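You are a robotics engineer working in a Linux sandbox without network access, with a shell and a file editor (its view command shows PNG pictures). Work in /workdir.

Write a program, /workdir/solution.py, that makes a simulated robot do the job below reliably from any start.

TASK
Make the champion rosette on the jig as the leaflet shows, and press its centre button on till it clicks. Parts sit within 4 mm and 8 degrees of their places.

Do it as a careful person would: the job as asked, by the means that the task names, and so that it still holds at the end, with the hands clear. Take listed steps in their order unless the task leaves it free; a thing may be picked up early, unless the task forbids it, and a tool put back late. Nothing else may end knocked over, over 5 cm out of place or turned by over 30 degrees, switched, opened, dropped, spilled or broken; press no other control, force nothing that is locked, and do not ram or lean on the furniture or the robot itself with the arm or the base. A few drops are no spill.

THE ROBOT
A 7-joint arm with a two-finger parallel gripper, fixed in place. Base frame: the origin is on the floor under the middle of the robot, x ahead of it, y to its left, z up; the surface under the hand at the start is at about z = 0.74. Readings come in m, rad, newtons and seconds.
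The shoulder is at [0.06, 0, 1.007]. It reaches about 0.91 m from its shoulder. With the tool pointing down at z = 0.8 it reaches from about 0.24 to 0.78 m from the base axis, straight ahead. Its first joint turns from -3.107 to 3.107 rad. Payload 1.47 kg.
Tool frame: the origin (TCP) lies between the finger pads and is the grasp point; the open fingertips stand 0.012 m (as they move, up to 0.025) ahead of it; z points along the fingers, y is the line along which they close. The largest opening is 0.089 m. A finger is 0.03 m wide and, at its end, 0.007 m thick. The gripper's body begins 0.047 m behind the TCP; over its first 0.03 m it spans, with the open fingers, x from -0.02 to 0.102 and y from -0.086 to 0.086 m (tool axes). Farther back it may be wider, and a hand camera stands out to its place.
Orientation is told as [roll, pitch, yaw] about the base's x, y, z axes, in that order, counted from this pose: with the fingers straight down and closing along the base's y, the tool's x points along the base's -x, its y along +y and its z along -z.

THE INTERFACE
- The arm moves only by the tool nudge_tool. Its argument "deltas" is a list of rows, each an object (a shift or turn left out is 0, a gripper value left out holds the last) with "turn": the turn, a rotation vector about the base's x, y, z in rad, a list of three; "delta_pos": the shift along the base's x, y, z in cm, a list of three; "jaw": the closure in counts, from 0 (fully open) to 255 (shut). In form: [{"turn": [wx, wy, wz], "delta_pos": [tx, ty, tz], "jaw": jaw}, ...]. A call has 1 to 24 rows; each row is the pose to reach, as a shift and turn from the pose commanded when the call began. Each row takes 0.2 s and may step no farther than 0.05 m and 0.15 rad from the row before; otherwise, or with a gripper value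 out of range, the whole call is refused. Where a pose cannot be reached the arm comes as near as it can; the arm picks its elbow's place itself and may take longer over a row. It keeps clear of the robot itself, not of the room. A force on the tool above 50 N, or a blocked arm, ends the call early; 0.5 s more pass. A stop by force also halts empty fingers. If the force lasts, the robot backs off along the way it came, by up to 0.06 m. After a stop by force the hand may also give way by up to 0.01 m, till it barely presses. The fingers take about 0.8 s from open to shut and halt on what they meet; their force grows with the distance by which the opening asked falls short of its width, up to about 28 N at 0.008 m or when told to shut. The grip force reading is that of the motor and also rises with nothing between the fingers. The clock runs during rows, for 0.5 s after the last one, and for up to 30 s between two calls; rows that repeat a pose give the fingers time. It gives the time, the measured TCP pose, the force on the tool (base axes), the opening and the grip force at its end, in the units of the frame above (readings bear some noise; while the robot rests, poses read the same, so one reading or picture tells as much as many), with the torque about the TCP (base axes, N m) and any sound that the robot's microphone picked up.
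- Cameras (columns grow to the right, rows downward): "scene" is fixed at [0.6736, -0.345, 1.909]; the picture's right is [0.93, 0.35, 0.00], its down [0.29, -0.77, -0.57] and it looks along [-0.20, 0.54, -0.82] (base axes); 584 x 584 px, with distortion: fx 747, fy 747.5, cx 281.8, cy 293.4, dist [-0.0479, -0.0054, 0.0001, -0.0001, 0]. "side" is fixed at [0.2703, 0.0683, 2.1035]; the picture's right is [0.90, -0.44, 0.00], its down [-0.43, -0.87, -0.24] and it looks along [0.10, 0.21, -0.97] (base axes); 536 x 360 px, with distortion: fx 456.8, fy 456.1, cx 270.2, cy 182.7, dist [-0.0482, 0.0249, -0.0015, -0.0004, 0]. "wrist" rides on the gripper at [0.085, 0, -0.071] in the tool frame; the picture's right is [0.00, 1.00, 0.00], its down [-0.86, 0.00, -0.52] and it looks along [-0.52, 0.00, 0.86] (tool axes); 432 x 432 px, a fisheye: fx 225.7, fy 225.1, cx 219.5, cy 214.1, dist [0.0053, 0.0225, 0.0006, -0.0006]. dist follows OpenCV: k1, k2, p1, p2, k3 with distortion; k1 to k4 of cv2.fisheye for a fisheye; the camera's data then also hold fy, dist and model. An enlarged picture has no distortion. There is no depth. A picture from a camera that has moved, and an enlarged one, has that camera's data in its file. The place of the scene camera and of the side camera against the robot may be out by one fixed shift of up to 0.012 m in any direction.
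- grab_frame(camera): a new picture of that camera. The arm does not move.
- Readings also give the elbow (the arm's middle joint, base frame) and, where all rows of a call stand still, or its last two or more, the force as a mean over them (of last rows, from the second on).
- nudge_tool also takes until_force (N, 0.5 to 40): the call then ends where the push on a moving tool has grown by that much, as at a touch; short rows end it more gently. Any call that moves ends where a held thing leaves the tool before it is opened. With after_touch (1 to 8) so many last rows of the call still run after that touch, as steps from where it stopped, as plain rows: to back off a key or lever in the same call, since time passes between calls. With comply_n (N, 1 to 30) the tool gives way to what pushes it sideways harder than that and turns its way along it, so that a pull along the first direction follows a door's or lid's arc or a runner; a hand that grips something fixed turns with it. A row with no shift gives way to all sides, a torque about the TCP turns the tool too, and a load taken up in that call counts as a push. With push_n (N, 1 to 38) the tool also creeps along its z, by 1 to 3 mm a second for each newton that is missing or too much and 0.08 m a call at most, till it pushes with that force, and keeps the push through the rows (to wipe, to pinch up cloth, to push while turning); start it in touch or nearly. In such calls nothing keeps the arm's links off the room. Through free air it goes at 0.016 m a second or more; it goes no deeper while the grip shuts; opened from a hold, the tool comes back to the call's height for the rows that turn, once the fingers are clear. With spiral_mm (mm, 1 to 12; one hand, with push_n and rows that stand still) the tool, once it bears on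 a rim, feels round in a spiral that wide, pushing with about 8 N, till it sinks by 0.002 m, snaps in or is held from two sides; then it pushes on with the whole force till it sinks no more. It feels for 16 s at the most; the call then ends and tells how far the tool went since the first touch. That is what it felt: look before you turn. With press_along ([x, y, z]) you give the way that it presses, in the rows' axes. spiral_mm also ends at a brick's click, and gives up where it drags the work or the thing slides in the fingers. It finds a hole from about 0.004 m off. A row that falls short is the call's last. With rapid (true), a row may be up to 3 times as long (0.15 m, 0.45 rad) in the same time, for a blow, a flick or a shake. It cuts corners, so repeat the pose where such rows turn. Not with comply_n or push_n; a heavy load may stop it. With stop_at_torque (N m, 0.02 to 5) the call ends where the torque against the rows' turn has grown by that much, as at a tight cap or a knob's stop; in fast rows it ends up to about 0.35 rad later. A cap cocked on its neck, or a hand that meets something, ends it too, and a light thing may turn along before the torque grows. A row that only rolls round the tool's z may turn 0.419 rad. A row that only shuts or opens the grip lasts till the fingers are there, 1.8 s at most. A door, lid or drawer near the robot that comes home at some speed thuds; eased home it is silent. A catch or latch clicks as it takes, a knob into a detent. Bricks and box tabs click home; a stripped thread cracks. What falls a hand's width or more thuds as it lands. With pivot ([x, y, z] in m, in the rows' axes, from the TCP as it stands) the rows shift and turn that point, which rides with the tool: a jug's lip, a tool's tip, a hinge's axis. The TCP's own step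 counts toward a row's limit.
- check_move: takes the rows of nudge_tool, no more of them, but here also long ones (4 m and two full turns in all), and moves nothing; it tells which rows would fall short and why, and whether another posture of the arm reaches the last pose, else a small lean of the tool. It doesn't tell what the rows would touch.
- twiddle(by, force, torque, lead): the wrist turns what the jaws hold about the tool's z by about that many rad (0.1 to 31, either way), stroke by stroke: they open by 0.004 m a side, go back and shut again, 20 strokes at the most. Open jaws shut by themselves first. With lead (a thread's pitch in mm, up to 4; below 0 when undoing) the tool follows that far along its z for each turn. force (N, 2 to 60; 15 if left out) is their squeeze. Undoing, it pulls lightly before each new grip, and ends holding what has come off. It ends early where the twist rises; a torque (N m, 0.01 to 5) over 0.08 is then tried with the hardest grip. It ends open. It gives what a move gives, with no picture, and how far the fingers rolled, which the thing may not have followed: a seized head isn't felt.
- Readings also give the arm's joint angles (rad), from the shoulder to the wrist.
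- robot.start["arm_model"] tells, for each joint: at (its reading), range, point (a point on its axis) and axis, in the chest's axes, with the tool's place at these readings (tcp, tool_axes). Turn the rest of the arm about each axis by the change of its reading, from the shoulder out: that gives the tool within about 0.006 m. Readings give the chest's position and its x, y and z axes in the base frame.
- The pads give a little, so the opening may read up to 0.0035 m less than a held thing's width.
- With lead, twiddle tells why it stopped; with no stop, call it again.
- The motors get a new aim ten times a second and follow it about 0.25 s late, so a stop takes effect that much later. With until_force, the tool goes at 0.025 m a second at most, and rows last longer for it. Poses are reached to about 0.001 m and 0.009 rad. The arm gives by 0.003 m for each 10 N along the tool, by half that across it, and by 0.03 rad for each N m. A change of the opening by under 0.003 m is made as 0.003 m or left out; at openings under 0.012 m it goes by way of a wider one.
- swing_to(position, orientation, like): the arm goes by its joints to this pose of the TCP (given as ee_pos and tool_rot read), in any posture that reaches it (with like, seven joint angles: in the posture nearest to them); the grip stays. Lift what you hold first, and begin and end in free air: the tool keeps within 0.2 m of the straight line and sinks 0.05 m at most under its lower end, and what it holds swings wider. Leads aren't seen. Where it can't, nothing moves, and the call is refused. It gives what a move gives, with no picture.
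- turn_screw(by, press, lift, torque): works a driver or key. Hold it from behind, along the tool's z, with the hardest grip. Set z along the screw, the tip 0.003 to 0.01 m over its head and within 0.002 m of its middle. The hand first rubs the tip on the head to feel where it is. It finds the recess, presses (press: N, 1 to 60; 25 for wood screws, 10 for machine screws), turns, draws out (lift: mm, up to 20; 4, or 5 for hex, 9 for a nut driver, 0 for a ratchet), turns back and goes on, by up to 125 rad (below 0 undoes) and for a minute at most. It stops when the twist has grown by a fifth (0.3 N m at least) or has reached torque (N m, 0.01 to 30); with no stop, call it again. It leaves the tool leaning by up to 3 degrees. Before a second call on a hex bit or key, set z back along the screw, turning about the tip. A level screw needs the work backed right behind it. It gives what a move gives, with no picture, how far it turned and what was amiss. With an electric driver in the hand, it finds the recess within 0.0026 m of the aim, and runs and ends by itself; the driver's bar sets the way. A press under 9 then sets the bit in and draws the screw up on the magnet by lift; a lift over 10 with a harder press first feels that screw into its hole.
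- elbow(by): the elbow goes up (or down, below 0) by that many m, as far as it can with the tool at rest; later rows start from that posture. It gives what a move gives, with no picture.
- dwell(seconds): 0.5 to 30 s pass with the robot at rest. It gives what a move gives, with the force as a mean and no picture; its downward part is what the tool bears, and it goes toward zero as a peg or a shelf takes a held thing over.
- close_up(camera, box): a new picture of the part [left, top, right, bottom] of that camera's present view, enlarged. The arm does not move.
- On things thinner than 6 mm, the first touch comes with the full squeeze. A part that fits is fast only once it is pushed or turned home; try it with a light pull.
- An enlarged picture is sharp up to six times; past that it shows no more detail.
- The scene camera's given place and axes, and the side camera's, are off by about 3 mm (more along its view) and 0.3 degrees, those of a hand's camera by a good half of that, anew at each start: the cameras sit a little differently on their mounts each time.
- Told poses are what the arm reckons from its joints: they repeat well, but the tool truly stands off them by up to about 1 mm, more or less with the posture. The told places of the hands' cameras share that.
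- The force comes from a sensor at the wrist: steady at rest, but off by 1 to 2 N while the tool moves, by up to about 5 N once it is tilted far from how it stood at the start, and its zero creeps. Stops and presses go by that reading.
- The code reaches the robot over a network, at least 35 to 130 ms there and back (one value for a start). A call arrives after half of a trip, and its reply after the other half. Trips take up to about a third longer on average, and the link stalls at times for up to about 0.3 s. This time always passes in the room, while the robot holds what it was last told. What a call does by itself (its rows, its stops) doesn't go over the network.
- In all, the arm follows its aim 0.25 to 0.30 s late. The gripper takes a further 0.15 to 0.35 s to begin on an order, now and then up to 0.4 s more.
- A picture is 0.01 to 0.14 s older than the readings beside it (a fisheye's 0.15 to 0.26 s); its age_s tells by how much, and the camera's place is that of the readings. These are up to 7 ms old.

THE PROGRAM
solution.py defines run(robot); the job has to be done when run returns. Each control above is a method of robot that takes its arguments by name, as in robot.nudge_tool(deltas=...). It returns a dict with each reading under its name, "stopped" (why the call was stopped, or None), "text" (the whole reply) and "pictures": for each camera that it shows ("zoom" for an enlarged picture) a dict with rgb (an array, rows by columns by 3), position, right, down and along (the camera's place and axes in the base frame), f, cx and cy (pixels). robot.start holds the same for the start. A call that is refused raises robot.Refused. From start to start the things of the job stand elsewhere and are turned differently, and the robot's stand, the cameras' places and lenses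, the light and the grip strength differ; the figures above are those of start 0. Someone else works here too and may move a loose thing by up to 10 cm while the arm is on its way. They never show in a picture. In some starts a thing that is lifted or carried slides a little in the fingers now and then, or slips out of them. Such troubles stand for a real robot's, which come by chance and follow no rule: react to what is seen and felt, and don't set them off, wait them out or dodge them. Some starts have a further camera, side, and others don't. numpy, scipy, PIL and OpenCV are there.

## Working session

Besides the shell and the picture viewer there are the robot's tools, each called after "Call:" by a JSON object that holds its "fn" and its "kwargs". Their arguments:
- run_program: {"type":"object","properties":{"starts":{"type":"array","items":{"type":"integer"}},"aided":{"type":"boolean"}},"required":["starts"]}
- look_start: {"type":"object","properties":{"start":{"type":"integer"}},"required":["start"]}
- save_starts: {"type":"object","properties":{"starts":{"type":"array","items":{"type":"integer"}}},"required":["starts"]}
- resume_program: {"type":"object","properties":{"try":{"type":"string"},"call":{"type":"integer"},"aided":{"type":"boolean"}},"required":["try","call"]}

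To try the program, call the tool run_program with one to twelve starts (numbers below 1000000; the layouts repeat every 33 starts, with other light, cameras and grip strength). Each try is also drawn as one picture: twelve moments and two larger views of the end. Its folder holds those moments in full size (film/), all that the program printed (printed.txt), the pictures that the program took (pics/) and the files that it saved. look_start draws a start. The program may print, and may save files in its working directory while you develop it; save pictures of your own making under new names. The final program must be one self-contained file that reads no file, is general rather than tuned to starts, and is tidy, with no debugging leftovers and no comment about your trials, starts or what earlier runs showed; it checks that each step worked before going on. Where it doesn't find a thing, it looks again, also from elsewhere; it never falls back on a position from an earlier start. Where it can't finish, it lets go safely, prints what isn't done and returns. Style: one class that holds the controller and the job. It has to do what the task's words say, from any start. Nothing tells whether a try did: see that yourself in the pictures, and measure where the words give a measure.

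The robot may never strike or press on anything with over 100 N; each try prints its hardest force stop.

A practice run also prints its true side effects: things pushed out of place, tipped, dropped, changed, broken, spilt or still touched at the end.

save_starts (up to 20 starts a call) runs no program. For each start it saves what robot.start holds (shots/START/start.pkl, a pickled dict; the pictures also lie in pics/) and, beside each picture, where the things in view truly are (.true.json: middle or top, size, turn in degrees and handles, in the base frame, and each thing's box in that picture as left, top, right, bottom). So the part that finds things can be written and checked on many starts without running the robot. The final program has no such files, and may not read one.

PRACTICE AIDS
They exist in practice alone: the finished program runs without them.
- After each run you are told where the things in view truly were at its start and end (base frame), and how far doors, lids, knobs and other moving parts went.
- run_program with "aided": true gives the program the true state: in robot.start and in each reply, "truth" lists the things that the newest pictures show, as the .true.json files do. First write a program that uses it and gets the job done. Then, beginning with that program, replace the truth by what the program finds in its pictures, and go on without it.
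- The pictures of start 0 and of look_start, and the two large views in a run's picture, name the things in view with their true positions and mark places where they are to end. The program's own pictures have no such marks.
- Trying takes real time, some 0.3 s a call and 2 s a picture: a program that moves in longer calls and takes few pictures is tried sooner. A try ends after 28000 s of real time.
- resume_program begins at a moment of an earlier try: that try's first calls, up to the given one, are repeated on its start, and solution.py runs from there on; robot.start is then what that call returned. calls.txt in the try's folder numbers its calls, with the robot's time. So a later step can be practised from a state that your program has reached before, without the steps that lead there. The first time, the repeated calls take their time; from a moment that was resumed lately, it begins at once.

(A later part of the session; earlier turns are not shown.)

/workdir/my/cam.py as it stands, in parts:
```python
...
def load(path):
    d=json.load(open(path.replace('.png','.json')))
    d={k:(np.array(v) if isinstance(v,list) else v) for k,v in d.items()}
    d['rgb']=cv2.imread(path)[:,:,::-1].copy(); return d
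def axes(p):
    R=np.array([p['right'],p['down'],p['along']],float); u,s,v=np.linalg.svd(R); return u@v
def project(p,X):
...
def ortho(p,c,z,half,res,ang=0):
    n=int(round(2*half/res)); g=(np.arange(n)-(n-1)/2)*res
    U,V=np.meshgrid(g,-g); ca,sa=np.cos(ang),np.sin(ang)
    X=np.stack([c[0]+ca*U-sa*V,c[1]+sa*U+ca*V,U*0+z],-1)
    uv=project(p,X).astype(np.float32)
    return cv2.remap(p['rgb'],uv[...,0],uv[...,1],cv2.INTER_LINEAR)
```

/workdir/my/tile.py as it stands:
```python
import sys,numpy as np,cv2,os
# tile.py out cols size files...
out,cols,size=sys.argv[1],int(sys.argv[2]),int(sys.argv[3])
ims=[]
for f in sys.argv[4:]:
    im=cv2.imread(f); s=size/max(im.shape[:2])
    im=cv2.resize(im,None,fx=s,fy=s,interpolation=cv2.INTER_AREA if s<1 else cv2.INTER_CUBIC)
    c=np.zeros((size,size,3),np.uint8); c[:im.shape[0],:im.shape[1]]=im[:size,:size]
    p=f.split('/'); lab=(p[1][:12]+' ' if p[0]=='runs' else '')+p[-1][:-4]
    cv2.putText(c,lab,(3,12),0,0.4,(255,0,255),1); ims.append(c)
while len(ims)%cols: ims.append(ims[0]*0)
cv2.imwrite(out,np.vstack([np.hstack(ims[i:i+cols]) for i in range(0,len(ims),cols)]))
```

View /workdir/my/t.png

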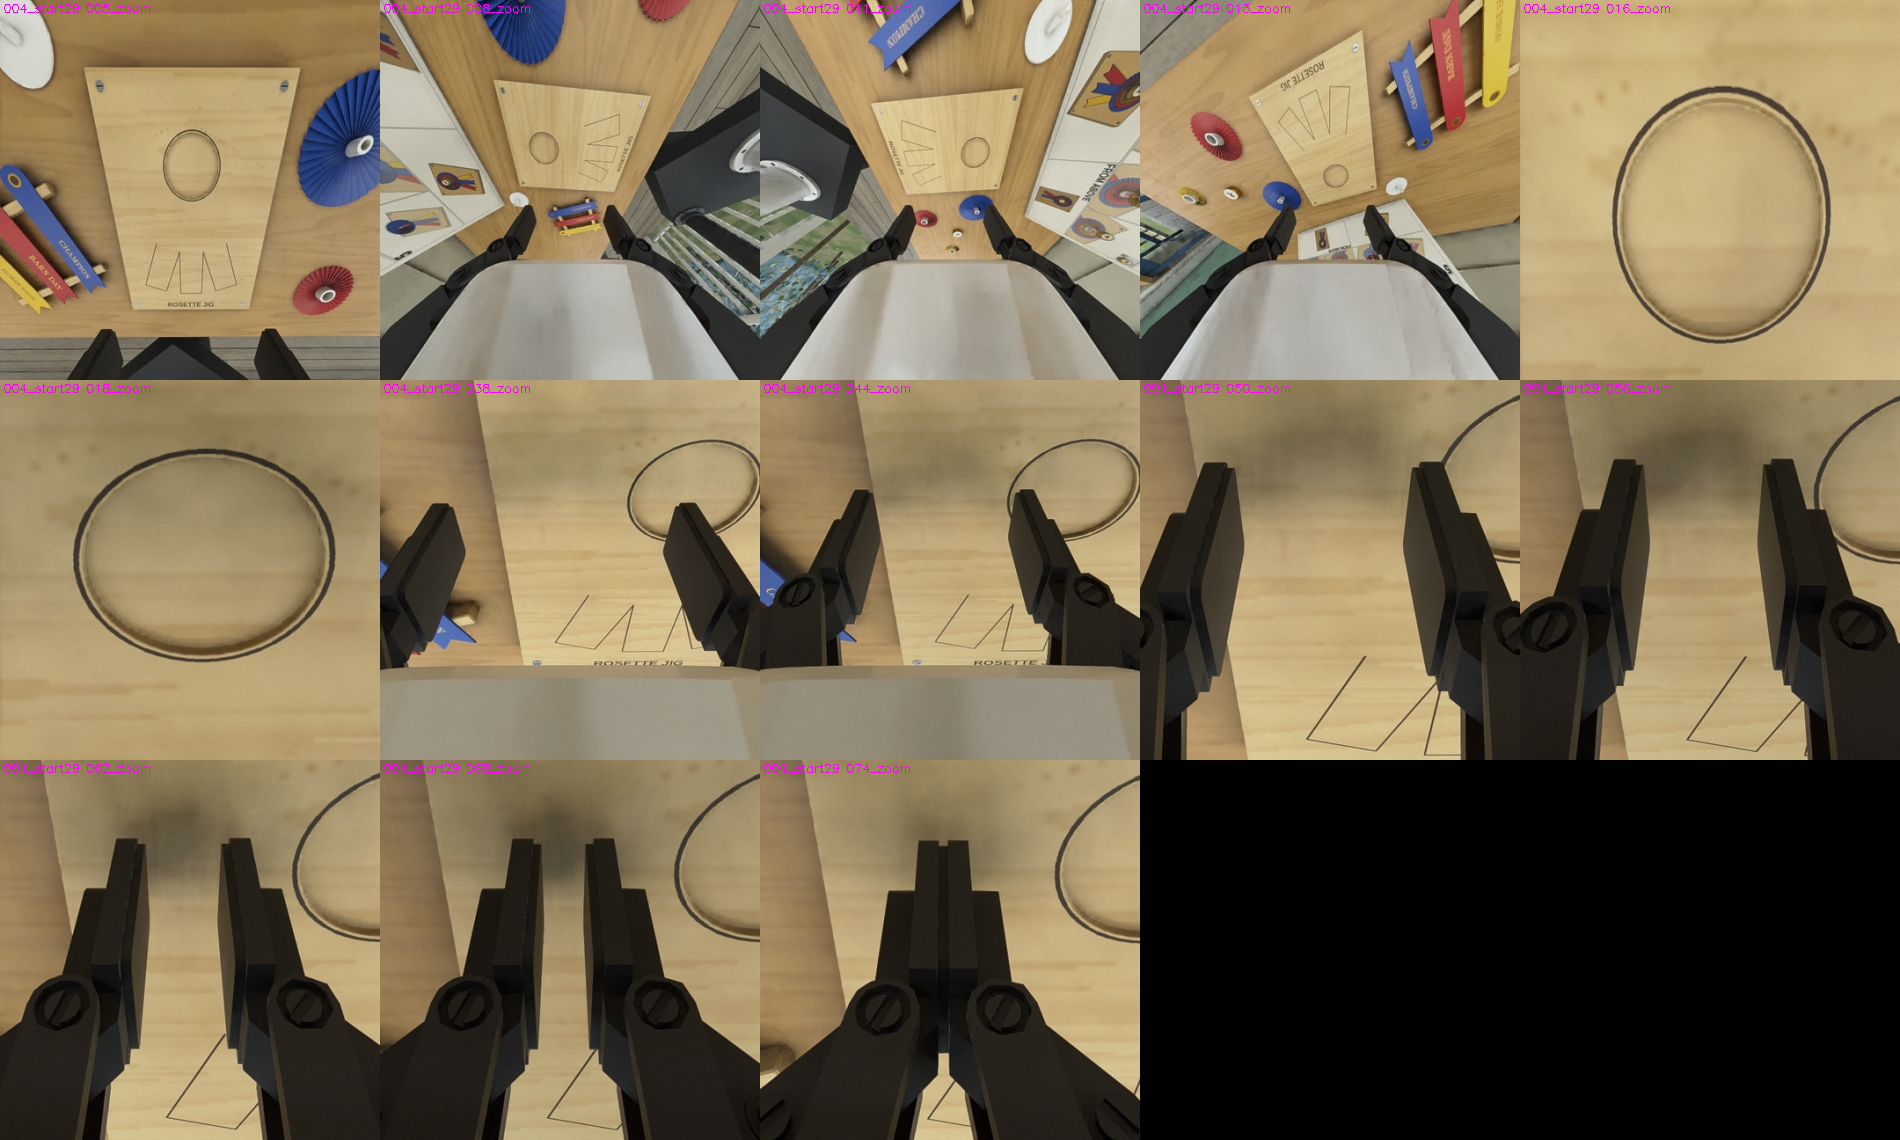

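View /workdir/my/t2.png

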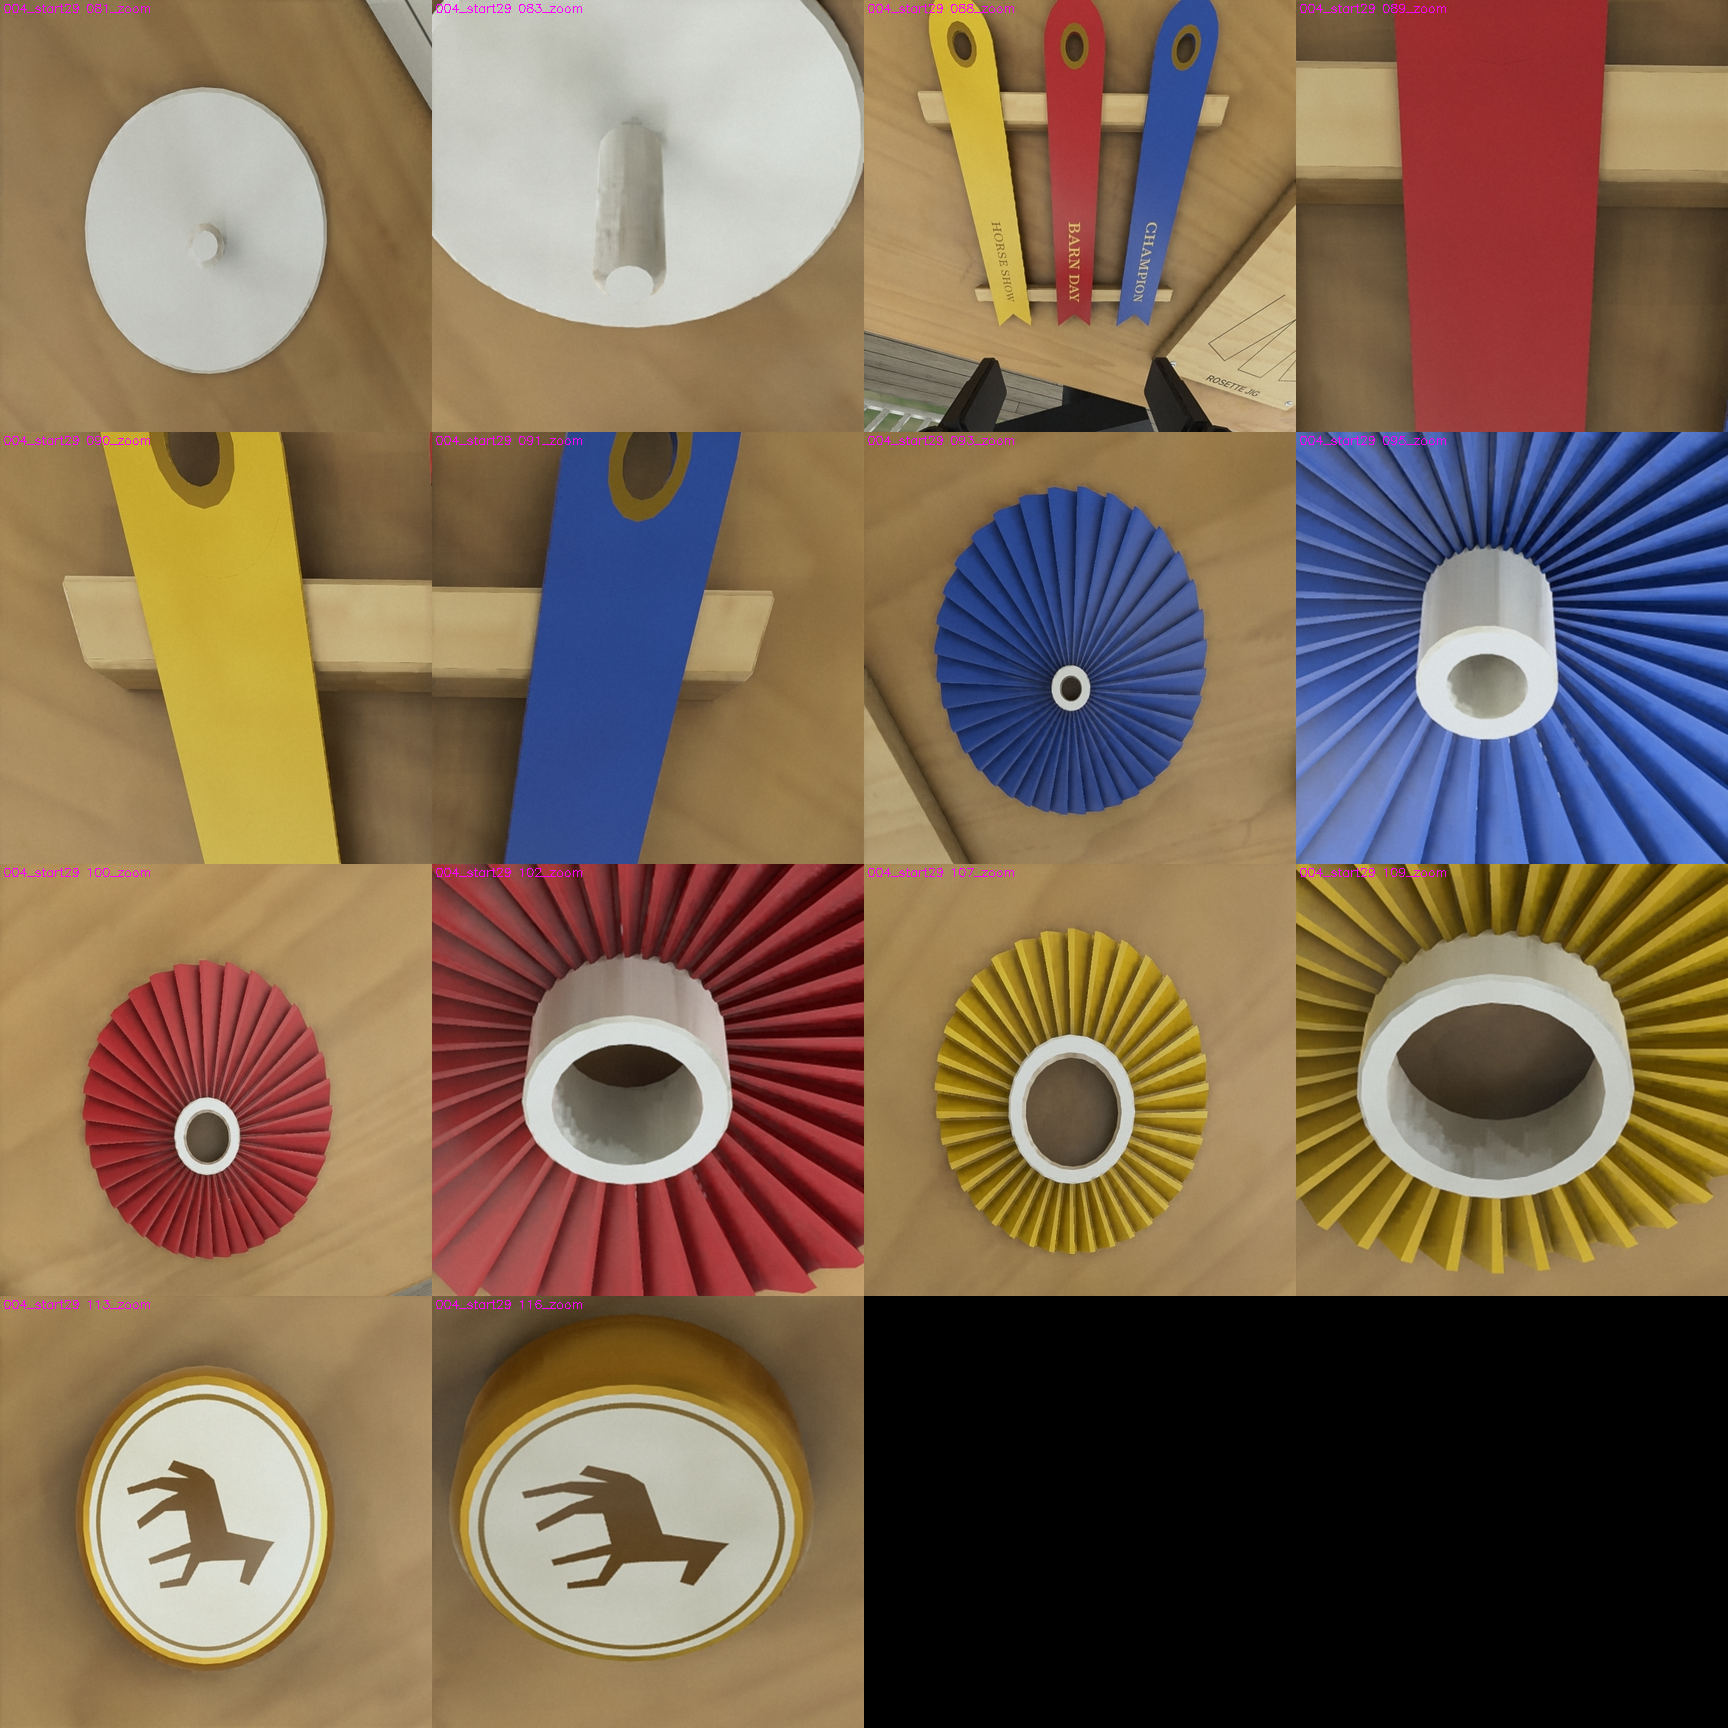

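```bash
cd /workdir; grep -m1 "stopped in row" runs/004_start29/printed.txt | cut -c120-; cat > my/meas.py <<'E'
import sys; sys.path.insert(0,'my')
from cam import *
from scipy.optimize import least_squares
from scipy.ndimage import map_coordinates,gaussian_filter1d
from scipy.spatial.transform import Rotation as Rot
L=pickle.load(open('runs/004_start29/log.pkl','rb'))
for i,l in enumerate(L): print(i,l['tag'],l['pic']['f'],l['pic']['cx'],l['pic']['cy'],(l['R'].T@(l['pic']['position']-l['p'])*1e3).round(2))
def back(p,uv,z):
    d=np.stack([(uv[...,0]-p['cx'])/p['f'],(uv[...,1]-p['cy'])/p['f'],uv[...,0]*0+1],-1)@axes(p)
    return p['position']+d*((z-p['position'][2])/d[...,2])[...,None]
def ringpts(p,c,z,r0,r1):
    g=p['rgb'].astype(float).mean(2); c=np.array(c)
    for it in range(4):
        a=np.linspace(0,2*np.pi,90,endpoint=False); r=np.arange(r0,r1,.00005)
        X=np.stack([c[0]+np.cos(a)[:,None]*r,c[1]+np.sin(a)[:,None]*r,np.full((90,len(r)),z)],-1); uv=project(p,X)
        s=gaussian_filter1d(map_coordinates(g,[uv[...,1],uv[...,0]],order=1,mode='nearest'),8,axis=1); k=s.argmin(1)
        P=X[np.arange(90),k]
        q=least_squares(lambda q:np.hypot(P[:,0]-q[0],P[:,1]-q[1])-q[2],[c[0],c[1],.032],loss='cauchy',f_scale=.0003).x; c=q[:2]
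    return uv[np.arange(90),k],q
obs=[]
for l in L[1:7]:
    uv,q=ringpts(l['pic'],(.393,.401),.756,.024,.042); print(q.round(5)); obs.append((l,uv))
def fix(l,m):
    p=l['pic']; R=l['R']; A=axes(p)@Rot.from_rotvec(R@m[3:6]).as_matrix().T
    return dict(p,position=p['position']+R@m[:3],right=A[0],down=A[1],along=A[2])
def res(q):
    o=[]
    for l,uv in obs:
        P=back(fix(l,q[4:]),uv,q[2]); o.append((np.hypot(P[:,0]-q[0],P[:,1]-q[1])-q[3])/.0005)
    return np.concatenate(o+[q[4:7]/.0015,q[7:]/.003])
s=least_squares(res,[.393,.401,.756,.032,0,0,0,0,0,0],loss='soft_l1',x_scale=.001); print(s.x.round(5),np.std(s.fun)*.5, np.sqrt(np.diag(np.linalg.inv(s.jac.T@s.jac))).round(5))
m=s.x[4:]
pickle.dump(m,open('my/m29.pkl','wb'))
def grid(im,res,step):
    n=im.shape[0]; im=im.copy(); c=(n-1)/2
    for k in range(-40,41):
        x=int(round(c+k*step/res))
        if 0<=x<n:
            cv2.line(im,(x,int(c)-(8 if k%5==0 else 3)),(x,int(c)+3),(255,0,255)); cv2.line(im,(int(c)-(8 if k%5==0 else 3),x),(int(c)+3,x),(255,0,255))
    return im
a=np.radians(45); c=s.x[:2]-.06*np.array([np.cos(a),np.sin(a)])
ims=[grid(ortho(fix(L[1],m),c,s.x[2],.15,1/3000,a-np.pi/2),1/3000,.01)]
l=[l for l in L if l['tag']=='red streamer'][0]
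ims.append(grid(ortho(fix(l,m),(.162,.494),.7535,.09,.0002,np.radians(-23)),.0002,.01))
cv2.imwrite('my/t.png',np.hstack(ims)[:,:,::-1])
ims=[]
for n,c,z in (('backing disc',(.351,.578),.77),('blue frill',(.542,.278),.759),('red frill',(.436,.115),.755),('yellow frill',(.664,.016),.752),('centre button',(.584,.139),.7535)):
    ls=[l for l in L if l['tag']==n]
    ims.append(np.vstack([grid(ortho(fix(l,m),c,z,.024,.000125,np.radians(-148) if 'butt' in n else 0),.000125,.001) for l in ls[:2]]))
cv2.imwrite('my/t2.png',np.hstack(ims)[:,:,::-1])
E
python3 my/meas.py
```

```text
.0888 0.0 stopped in row 15: the force on the tool changed by as much as was asked; the commanded pose now lies on the row's line, as far along as the tool got {'stopped in row 15': "the force on the tool changed by as much as was asked; the commanded pose now lies on the row's line, as far along as the tool got"}
0 jig 225.7 219.5 214.1 [ 84.36   0.37 -70.53]
1 jig 198.4 214.7 340.2 [ 84.43   0.44 -70.53]
2 jig 100.7 215.8 215.8 [ 85.46   0.32 -70.26]
3 jig 100.7 215.8 215.8 [ 84.74  -0.85 -70.23]
4 jig 100.7 215.8 215.8 [ 85.45  -0.93 -70.24]
5 ring 439.4 214.3 531.2 [ 84.29   0.46 -70.47]
6 ring 651.5 210.8 159.9 [ 84.5    0.1  -70.37]
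7 fingers 299.5 210.0 89.3 [ 84.57   0.38 -70.2 ]
8 fingers 299.5 210.0 89.3 [ 84.57   0.38 -70.  ]
9 fingers 526.8 209.7 39.6 [ 84.57   0.1  -70.1 ]
10 fingers 526.8 209.7 39.6 [ 84.57   0.38 -70.  ]
11 fingers 526.8 209.7 39.6 [ 84.64   0.45 -70.2 ]
12 fingers 526.8 209.7 39.6 [ 84.57   0.38 -70.1 ]
13 fingers 526.8 209.7 39.6 [ 84.64   0.31 -70.2 ]
14 backing disc 549.9 212.4 587.2 [ 84.05  -0.36 -70.37]
15 backing disc 1228.7 209.9 122.5 [ 84.26  -0.43 -69.97]
16 backing disc 225.7 219.5 214.1 [ 84.26  -0.43 -69.87]
17 red streamer 184.1 211.5 326.5 [ 84.61   0.13 -69.93]
18 red eye 680.5 209.2 925.6 [ 84.61   0.13 -69.93]
19 yellow eye 535.3 521.9 827.5 [ 84.61   0.13 -69.93]
20 blue eye 529.0 -98.7 823.8 [ 84.61   0.13 -69.93]
21 blue frill 291.7 211.0 435.8 [ 84.73   0.41 -70.25]
22 blue frill 1228.7 204.4 116.7 [ 84.47   0.81 -70.22]
23 blue frill 225.7 219.5 214.1 [ 84.42   0.9  -70.22]
24 red frill 333.3 210.6 479.5 [ 84.78   1.03 -70.16]
25 red frill 1228.7 204.4 116.7 [ 84.76   0.41 -70.  ]
26 red frill 225.7 219.5 214.1 [ 84.66   0.38 -70.  ]
27 yellow frill 485.7 211.0 550.8 [ 84.7    0.32 -70.06]
28 yellow frill 1228.7 204.4 116.7 [ 84.7    0.67 -70.1 ]
29 yellow frill 225.7 219.5 214.1 [ 84.7    0.67 -70.2 ]
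30 centre button 756.4 213.5 701.2 [ 84.54   0.58 -69.9 ]
31 centre button 1228.7 204.4 116.7 [ 84.52   0.43 -70.13]
32 centre button 225.7 219.5 214.1 [ 84.49   0.53 -70.03]
[0.39565 0.39809 0.03237]
[0.39751 0.39564 0.03189]
[0.39262 0.39699 0.03172]
[0.39347 0.39392 0.03139]
[0.39583 0.39693 0.03252]
[0.39534 0.39672 0.03255]
[ 3.9490e-01  3.9611e-01  7.5626e-01  3.2090e-02  4.0000e-05 -1.3600e-03
 -1.2000e-04 -9.8500e-03 -9.1100e-03 -4.4800e-03] 0.6655025929659347 [1.00e-04 1.00e-04 1.52e-03 5.00e-05 3.00e-04 3.90e-04 1.50e-03 1.43e-03
 1.17e-03 2.10e-03]
```

View /workdir/my/t.png

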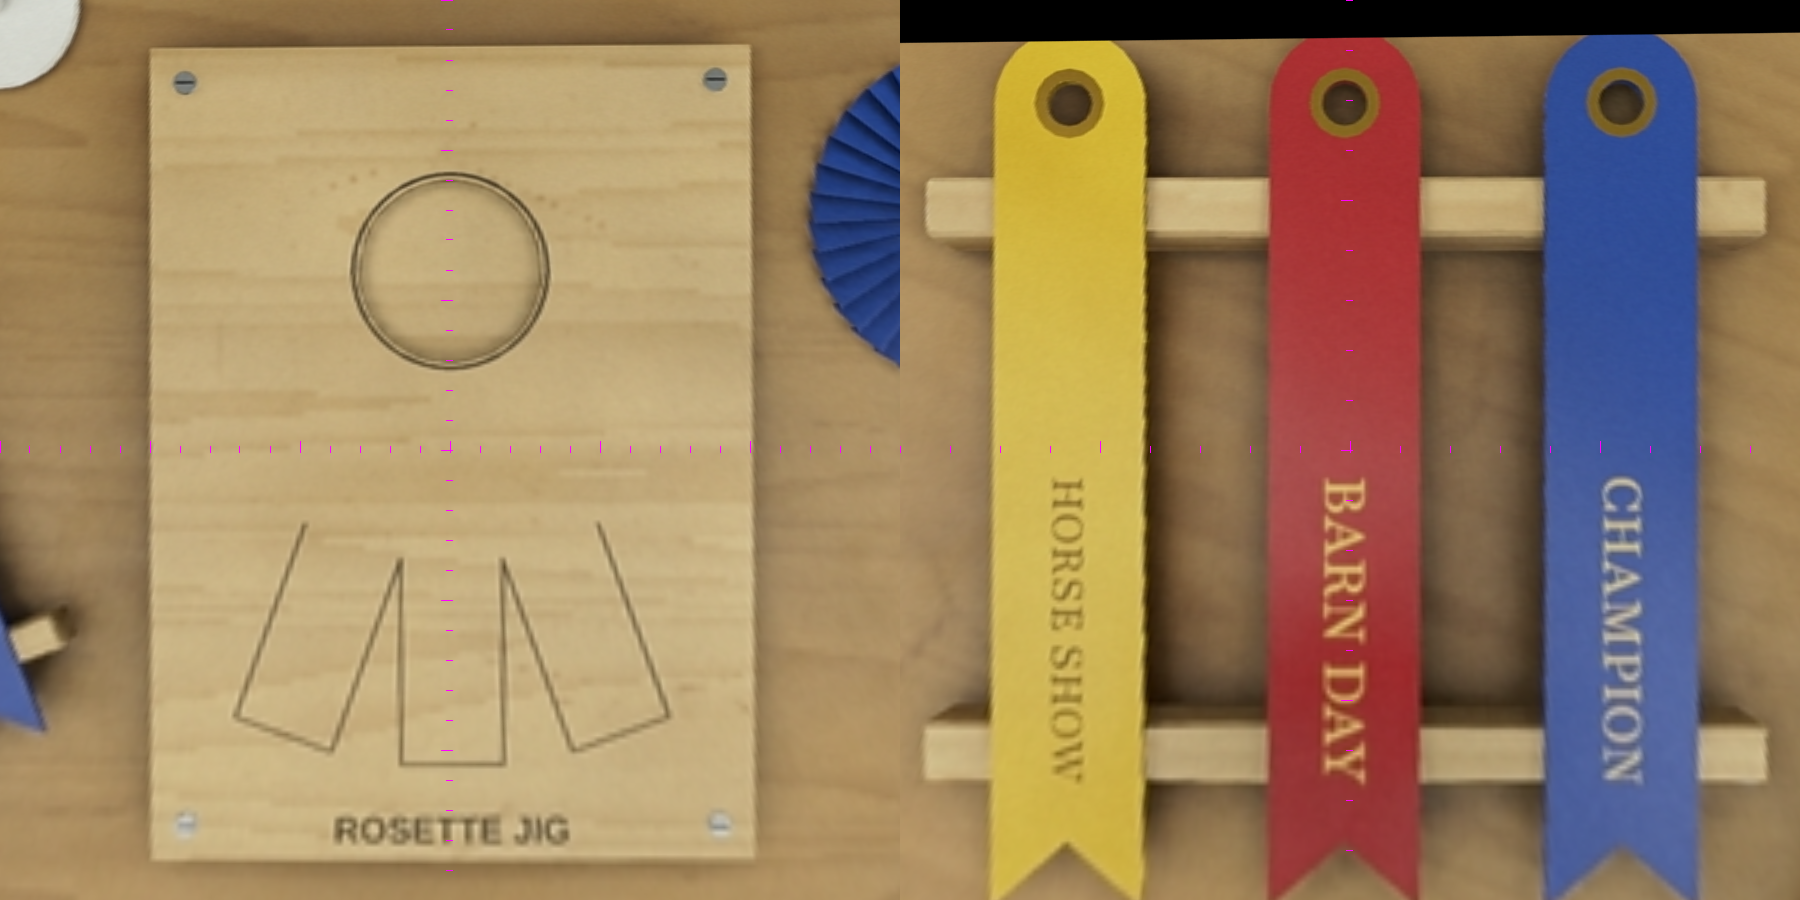

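View /workdir/my/t2.png

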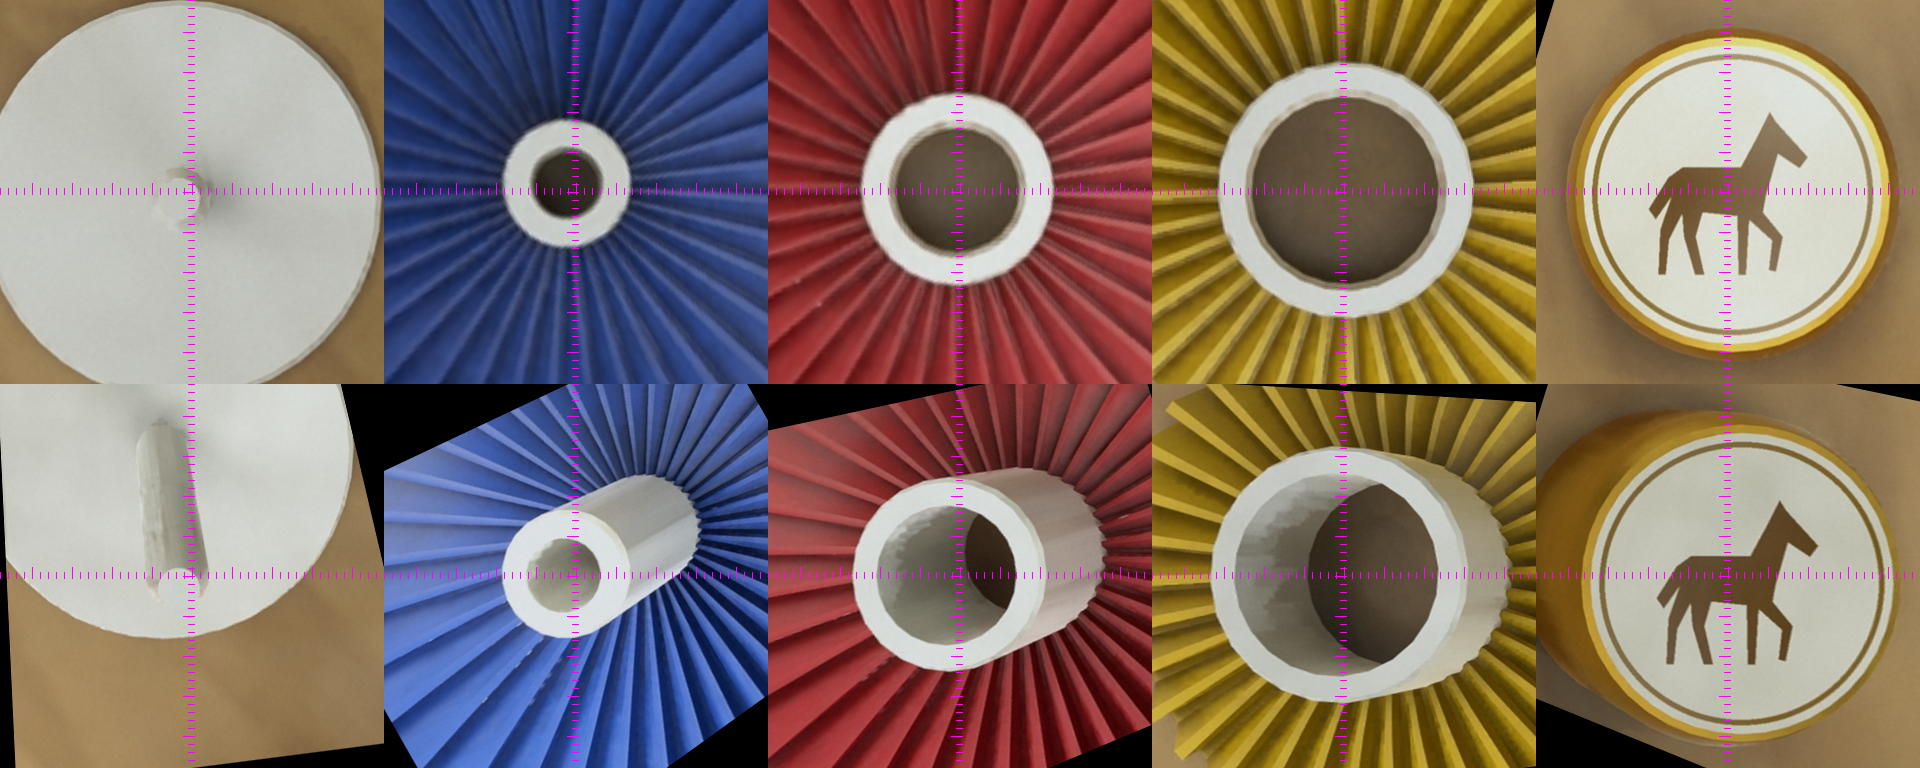

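```bash
cd /workdir
cat > my/col.py <<'E'
import sys; sys.path.insert(0,'my')
from cam import *
T=pickle.load(open('my/truth.pkl','rb'))
def wood(p):
    im=ortho(p,(.45,.25),.74,.45,.006).reshape(-1,3).astype(float)+1
    r,g,b=im.T; ok=(g/r>.6)&(g/r<.92)&(b/g>.42)&(b/g<.78)&(r>70)
    return np.median(im[ok],0)
S={}
for i in range(33):
    s=pickle.load(open(f'shots/{i}/start.pkl','rb'))
    for c in ('scene','side','wrist'):
        p=s['pictures'][c]; w=wood(p); S.setdefault('wood',[]).append(w)
        seen={t['name'] for t in json.load(open(f'shots/{i}/pics/000_{c}.true.json'))['things']}
        for n,r,z in (('backing disc',.02,.743),('blue frill',.04,.743),('red frill',.033,.743),('yellow frill',.027,.743),('centre button',.014,.7535),('red streamer',.006,.7535),('yellow streamer',.006,.7535),('blue streamer',.006,.7535)):
            if n not in seen: continue
            a=np.linspace(0,6.28,40); C=T[i][n]['centre']; uv=project(p,np.c_[C[0]+r*np.cos(a),C[1]+r*np.sin(a),a*0+z]).round().astype(int)
            if uv.min()<0 or (uv.max(0)>=p['rgb'].shape[1::-1]).any(): continue
            S.setdefault(n,[]).append(np.median(p['rgb'][uv[:,1],uv[:,0]],0)/w*[180,135,80]+1)
for n,v in S.items():
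    v=np.array(v); f=lambda x:np.percentile(x,[1,10,50,90,99]).round(2)
    print(n,len(v),'G',f(v[:,1]).round(),'g/r',f(v[:,1]/v[:,0]),'b/g',f(v[:,2]/v[:,1]))
for i in range(33):
    if 'rosette leaflet' in T[i]: print(i,T[i]['rosette leaflet'])
ims=[]
for i in [i for i in range(33) if 'rosette leaflet' in T[i]][:2]+[29]:
    t=T[i].get('rosette leaflet',dict(centre=[.596,.578,.873],yaw=-38)); s=pickle.load(open(f'shots/{i}/start.pkl','rb')); a=np.radians(t['yaw']); ex=np.array([np.cos(a),np.sin(a),0]); ey=np.array([-np.sin(a),np.cos(a),0])
    o=np.array([*t['centre'][:2],.74])-ey*.0965; row=[]
    for c in ('scene','side','wrist'):
        lean=np.radians(28); U,V=np.meshgrid(np.arange(-.25,.25,.001),np.arange(.33,-.03,-.001))
        X=o+U[...,None]*ex+V[...,None]*(ey*np.sin(lean)+[0,0,np.cos(lean)]); uv=project(s['pictures'][c],X).astype('f')
        row.append(cv2.remap(s['pictures'][c]['rgb'],uv[...,0],uv[...,1],1))
    ims.append(np.hstack(row))
cv2.imwrite('my/t.png',np.vstack(ims)[:,:,::-1])
E
python3 my/col.py
```

```text
wood 99 G [119. 126. 145. 162. 180.] g/r [0.72 0.76 0.79 0.83 0.88] b/g [0.59 0.6  0.64 0.68 0.7 ]
backing disc 95 G [ 43. 191. 208. 226. 234.] g/r [0.86 0.91 0.93 0.94 0.97] b/g [0.8  0.83 0.88 0.91 0.95]
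blue frill 99 G [57. 60. 65. 70. 99.] g/r [1.1  1.26 1.41 1.52 1.62] b/g [1.44 1.59 1.82 1.93 2.05]
red frill 99 G [ 36.  41.  47.  58. 221.] g/r [0.24 0.28 0.32 0.47 0.95] b/g [0.78 0.84 0.92 0.97 1.01]
yellow frill 99 G [ 37. 108. 127. 138. 144.] g/r [0.72 0.73 0.75 0.8  0.91] b/g [0.21 0.24 0.36 0.55 0.84]
centre button 99 G [ 37. 103. 168. 213. 222.] g/r [0.7  0.75 0.87 0.91 0.97] b/g [0.5  0.61 0.77 0.84 0.91]
red streamer 94 G [ 40.  47.  55.  80. 228.] g/r [0.24 0.26 0.31 0.45 0.95] b/g [0.66 0.76 0.92 0.97 0.98]
yellow streamer 91 G [ 54. 162. 176. 185. 192.] g/r [0.74 0.76 0.78 0.82 1.02] b/g [0.2  0.22 0.27 0.4  0.97]
blue streamer 96 G [ 44.  74.  81.  99. 228.] g/r [0.94 1.02 1.32 1.49 1.55] b/g [0.92 1.33 1.72 1.86 1.93]
1 {'name': 'rosette leaflet', 'centre': [0.686, 0.605, 0.873], 'size': [0.42, 0.193, 0.265], 'yaw': -36.0, 'tilt': 0, 'foot_top_z': [0.74, 1.005], 'box': [339, 95, 575, 353]}
22 {'name': 'rosette leaflet', 'centre': [0.577, 0.636, 0.873], 'size': [0.42, 0.193, 0.265], 'yaw': -40.0, 'tilt': 0, 'foot_top_z': [0.74, 1.005], 'box': [55, 87, 278, 318]}
26 {'name': 'rosette leaflet', 'centre': [0.615, 0.531, 0.873], 'size': [0.42, 0.193, 0.265], 'yaw': -42.0, 'tilt': 0, 'foot_top_z': [0.74, 1.005], 'box': [-23, 91, 212, 341]}
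31 {'name': 'rosette leaflet', 'centre': [0.545, 0.52, 0.873], 'size': [0.42, 0.193, 0.265], 'yaw': -49.0, 'tilt': 0, 'foot_top_z': [0.74, 1.005], 'box': [81, 117, 301, 340]}
```

View /workdir/my/t.png

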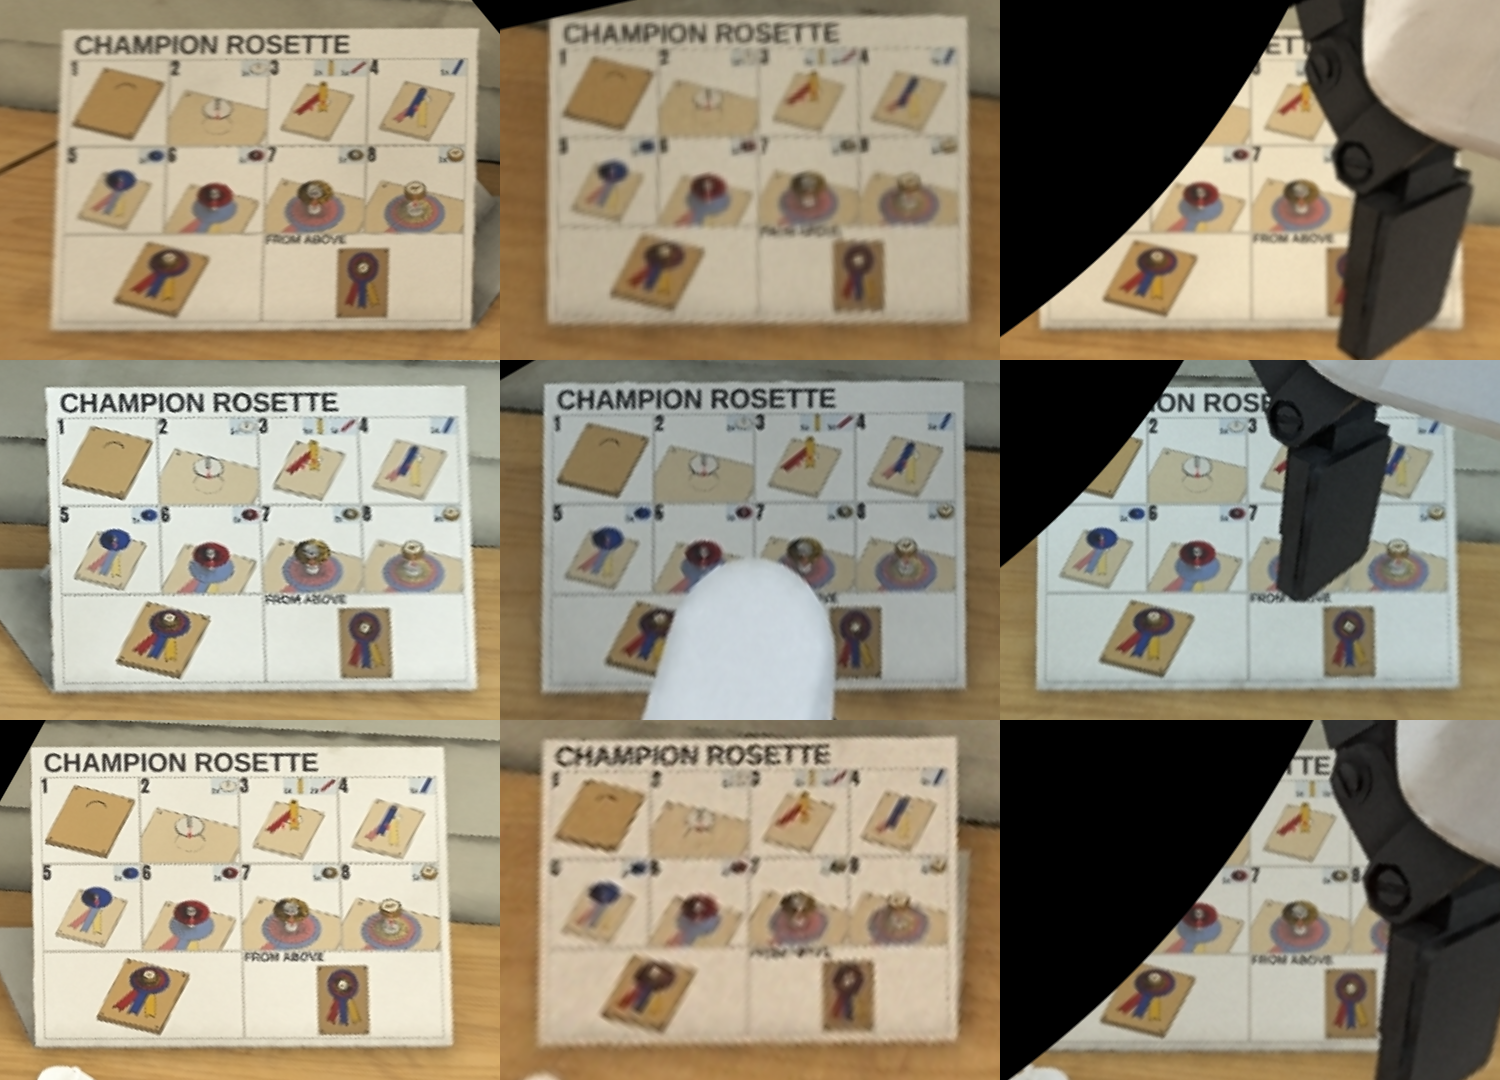

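```bash
cd /workdir; mkdir -p src; cat > my/ink.py <<'E'
import sys; sys.path.insert(0,'my')
from cam import *
T=pickle.load(open('my/truth.pkl','rb')); A=[]
for i in (1,22,26,31):
    t=T[i]['rosette leaflet']; s=pickle.load(open(f'shots/{i}/start.pkl','rb')); a=np.radians(t['yaw']); ex=np.array([np.cos(a),np.sin(a),0]); ey=np.array([-np.sin(a),np.cos(a),0])
    o=np.array([*t['centre'][:2],.74])-ey*.0965
    if i!=22: continue
    lean=np.radians(28); U,V=np.meshgrid(np.arange(-.25,.25,.001),np.arange(.33,-.03,-.001))
    X=o+U[...,None]*ex+V[...,None]*(ey*np.sin(lean)+[0,0,np.cos(lean)]); uv=project(s['pictures']['scene'],X).astype('f')
    im=cv2.remap(s['pictures']['scene']['rgb'],uv[...,0],uv[...,1],1)
    H=cv2.getPerspectiveTransform(np.float32([[46,27],[465,25],[475,330],[55,330]]),np.float32([[0,0],[420,0],[420,300],[0,300]]))
    im=cv2.warpPerspective(im,H,(420,300)).min(2).astype('f'); im=cv2.resize(im,(28,20),interpolation=cv2.INTER_AREA)
    k=np.clip((1-im/np.percentile(im,90))/.7*4,0,4).round().astype(int)
    for r in k: print('    "'+''.join(' .:+#'[v] for v in r)+'",')
E
python3 my/ink.py
```

```text
    " ..............:....        ",
    " ..:.::.....:.::....        ",
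    ".  .   :    ..:  .....    :.",
    "  :++::          .     .  . ",
    "  ++++: ...     :+:.   :+:. ",
    " :++++ .::..:. .+::.  .+::  ",
    " :+++: .:::::: ::::   :::.  ",
    "   .:  .....:.. ...    ..   ",
    "..    +:    .+.    :::    :.",
    "   .:                       ",
    "  .+#:.  .+:   .:+:  ....   ",
    "  ::::  .+##...:+++:..:++:..",
    " .:::. .::+::.::+++::::+:+:.",
    "   ..  .:::.. ::::::...::...",
    "      ::.     .....:...     ",
    "     .+##+.        +##:     ",
    "     +##++         +##:     ",
    "    :+##+.         +##:     ",
    "    .:+++          +##:     ",
    "......... ............. ... ",
```

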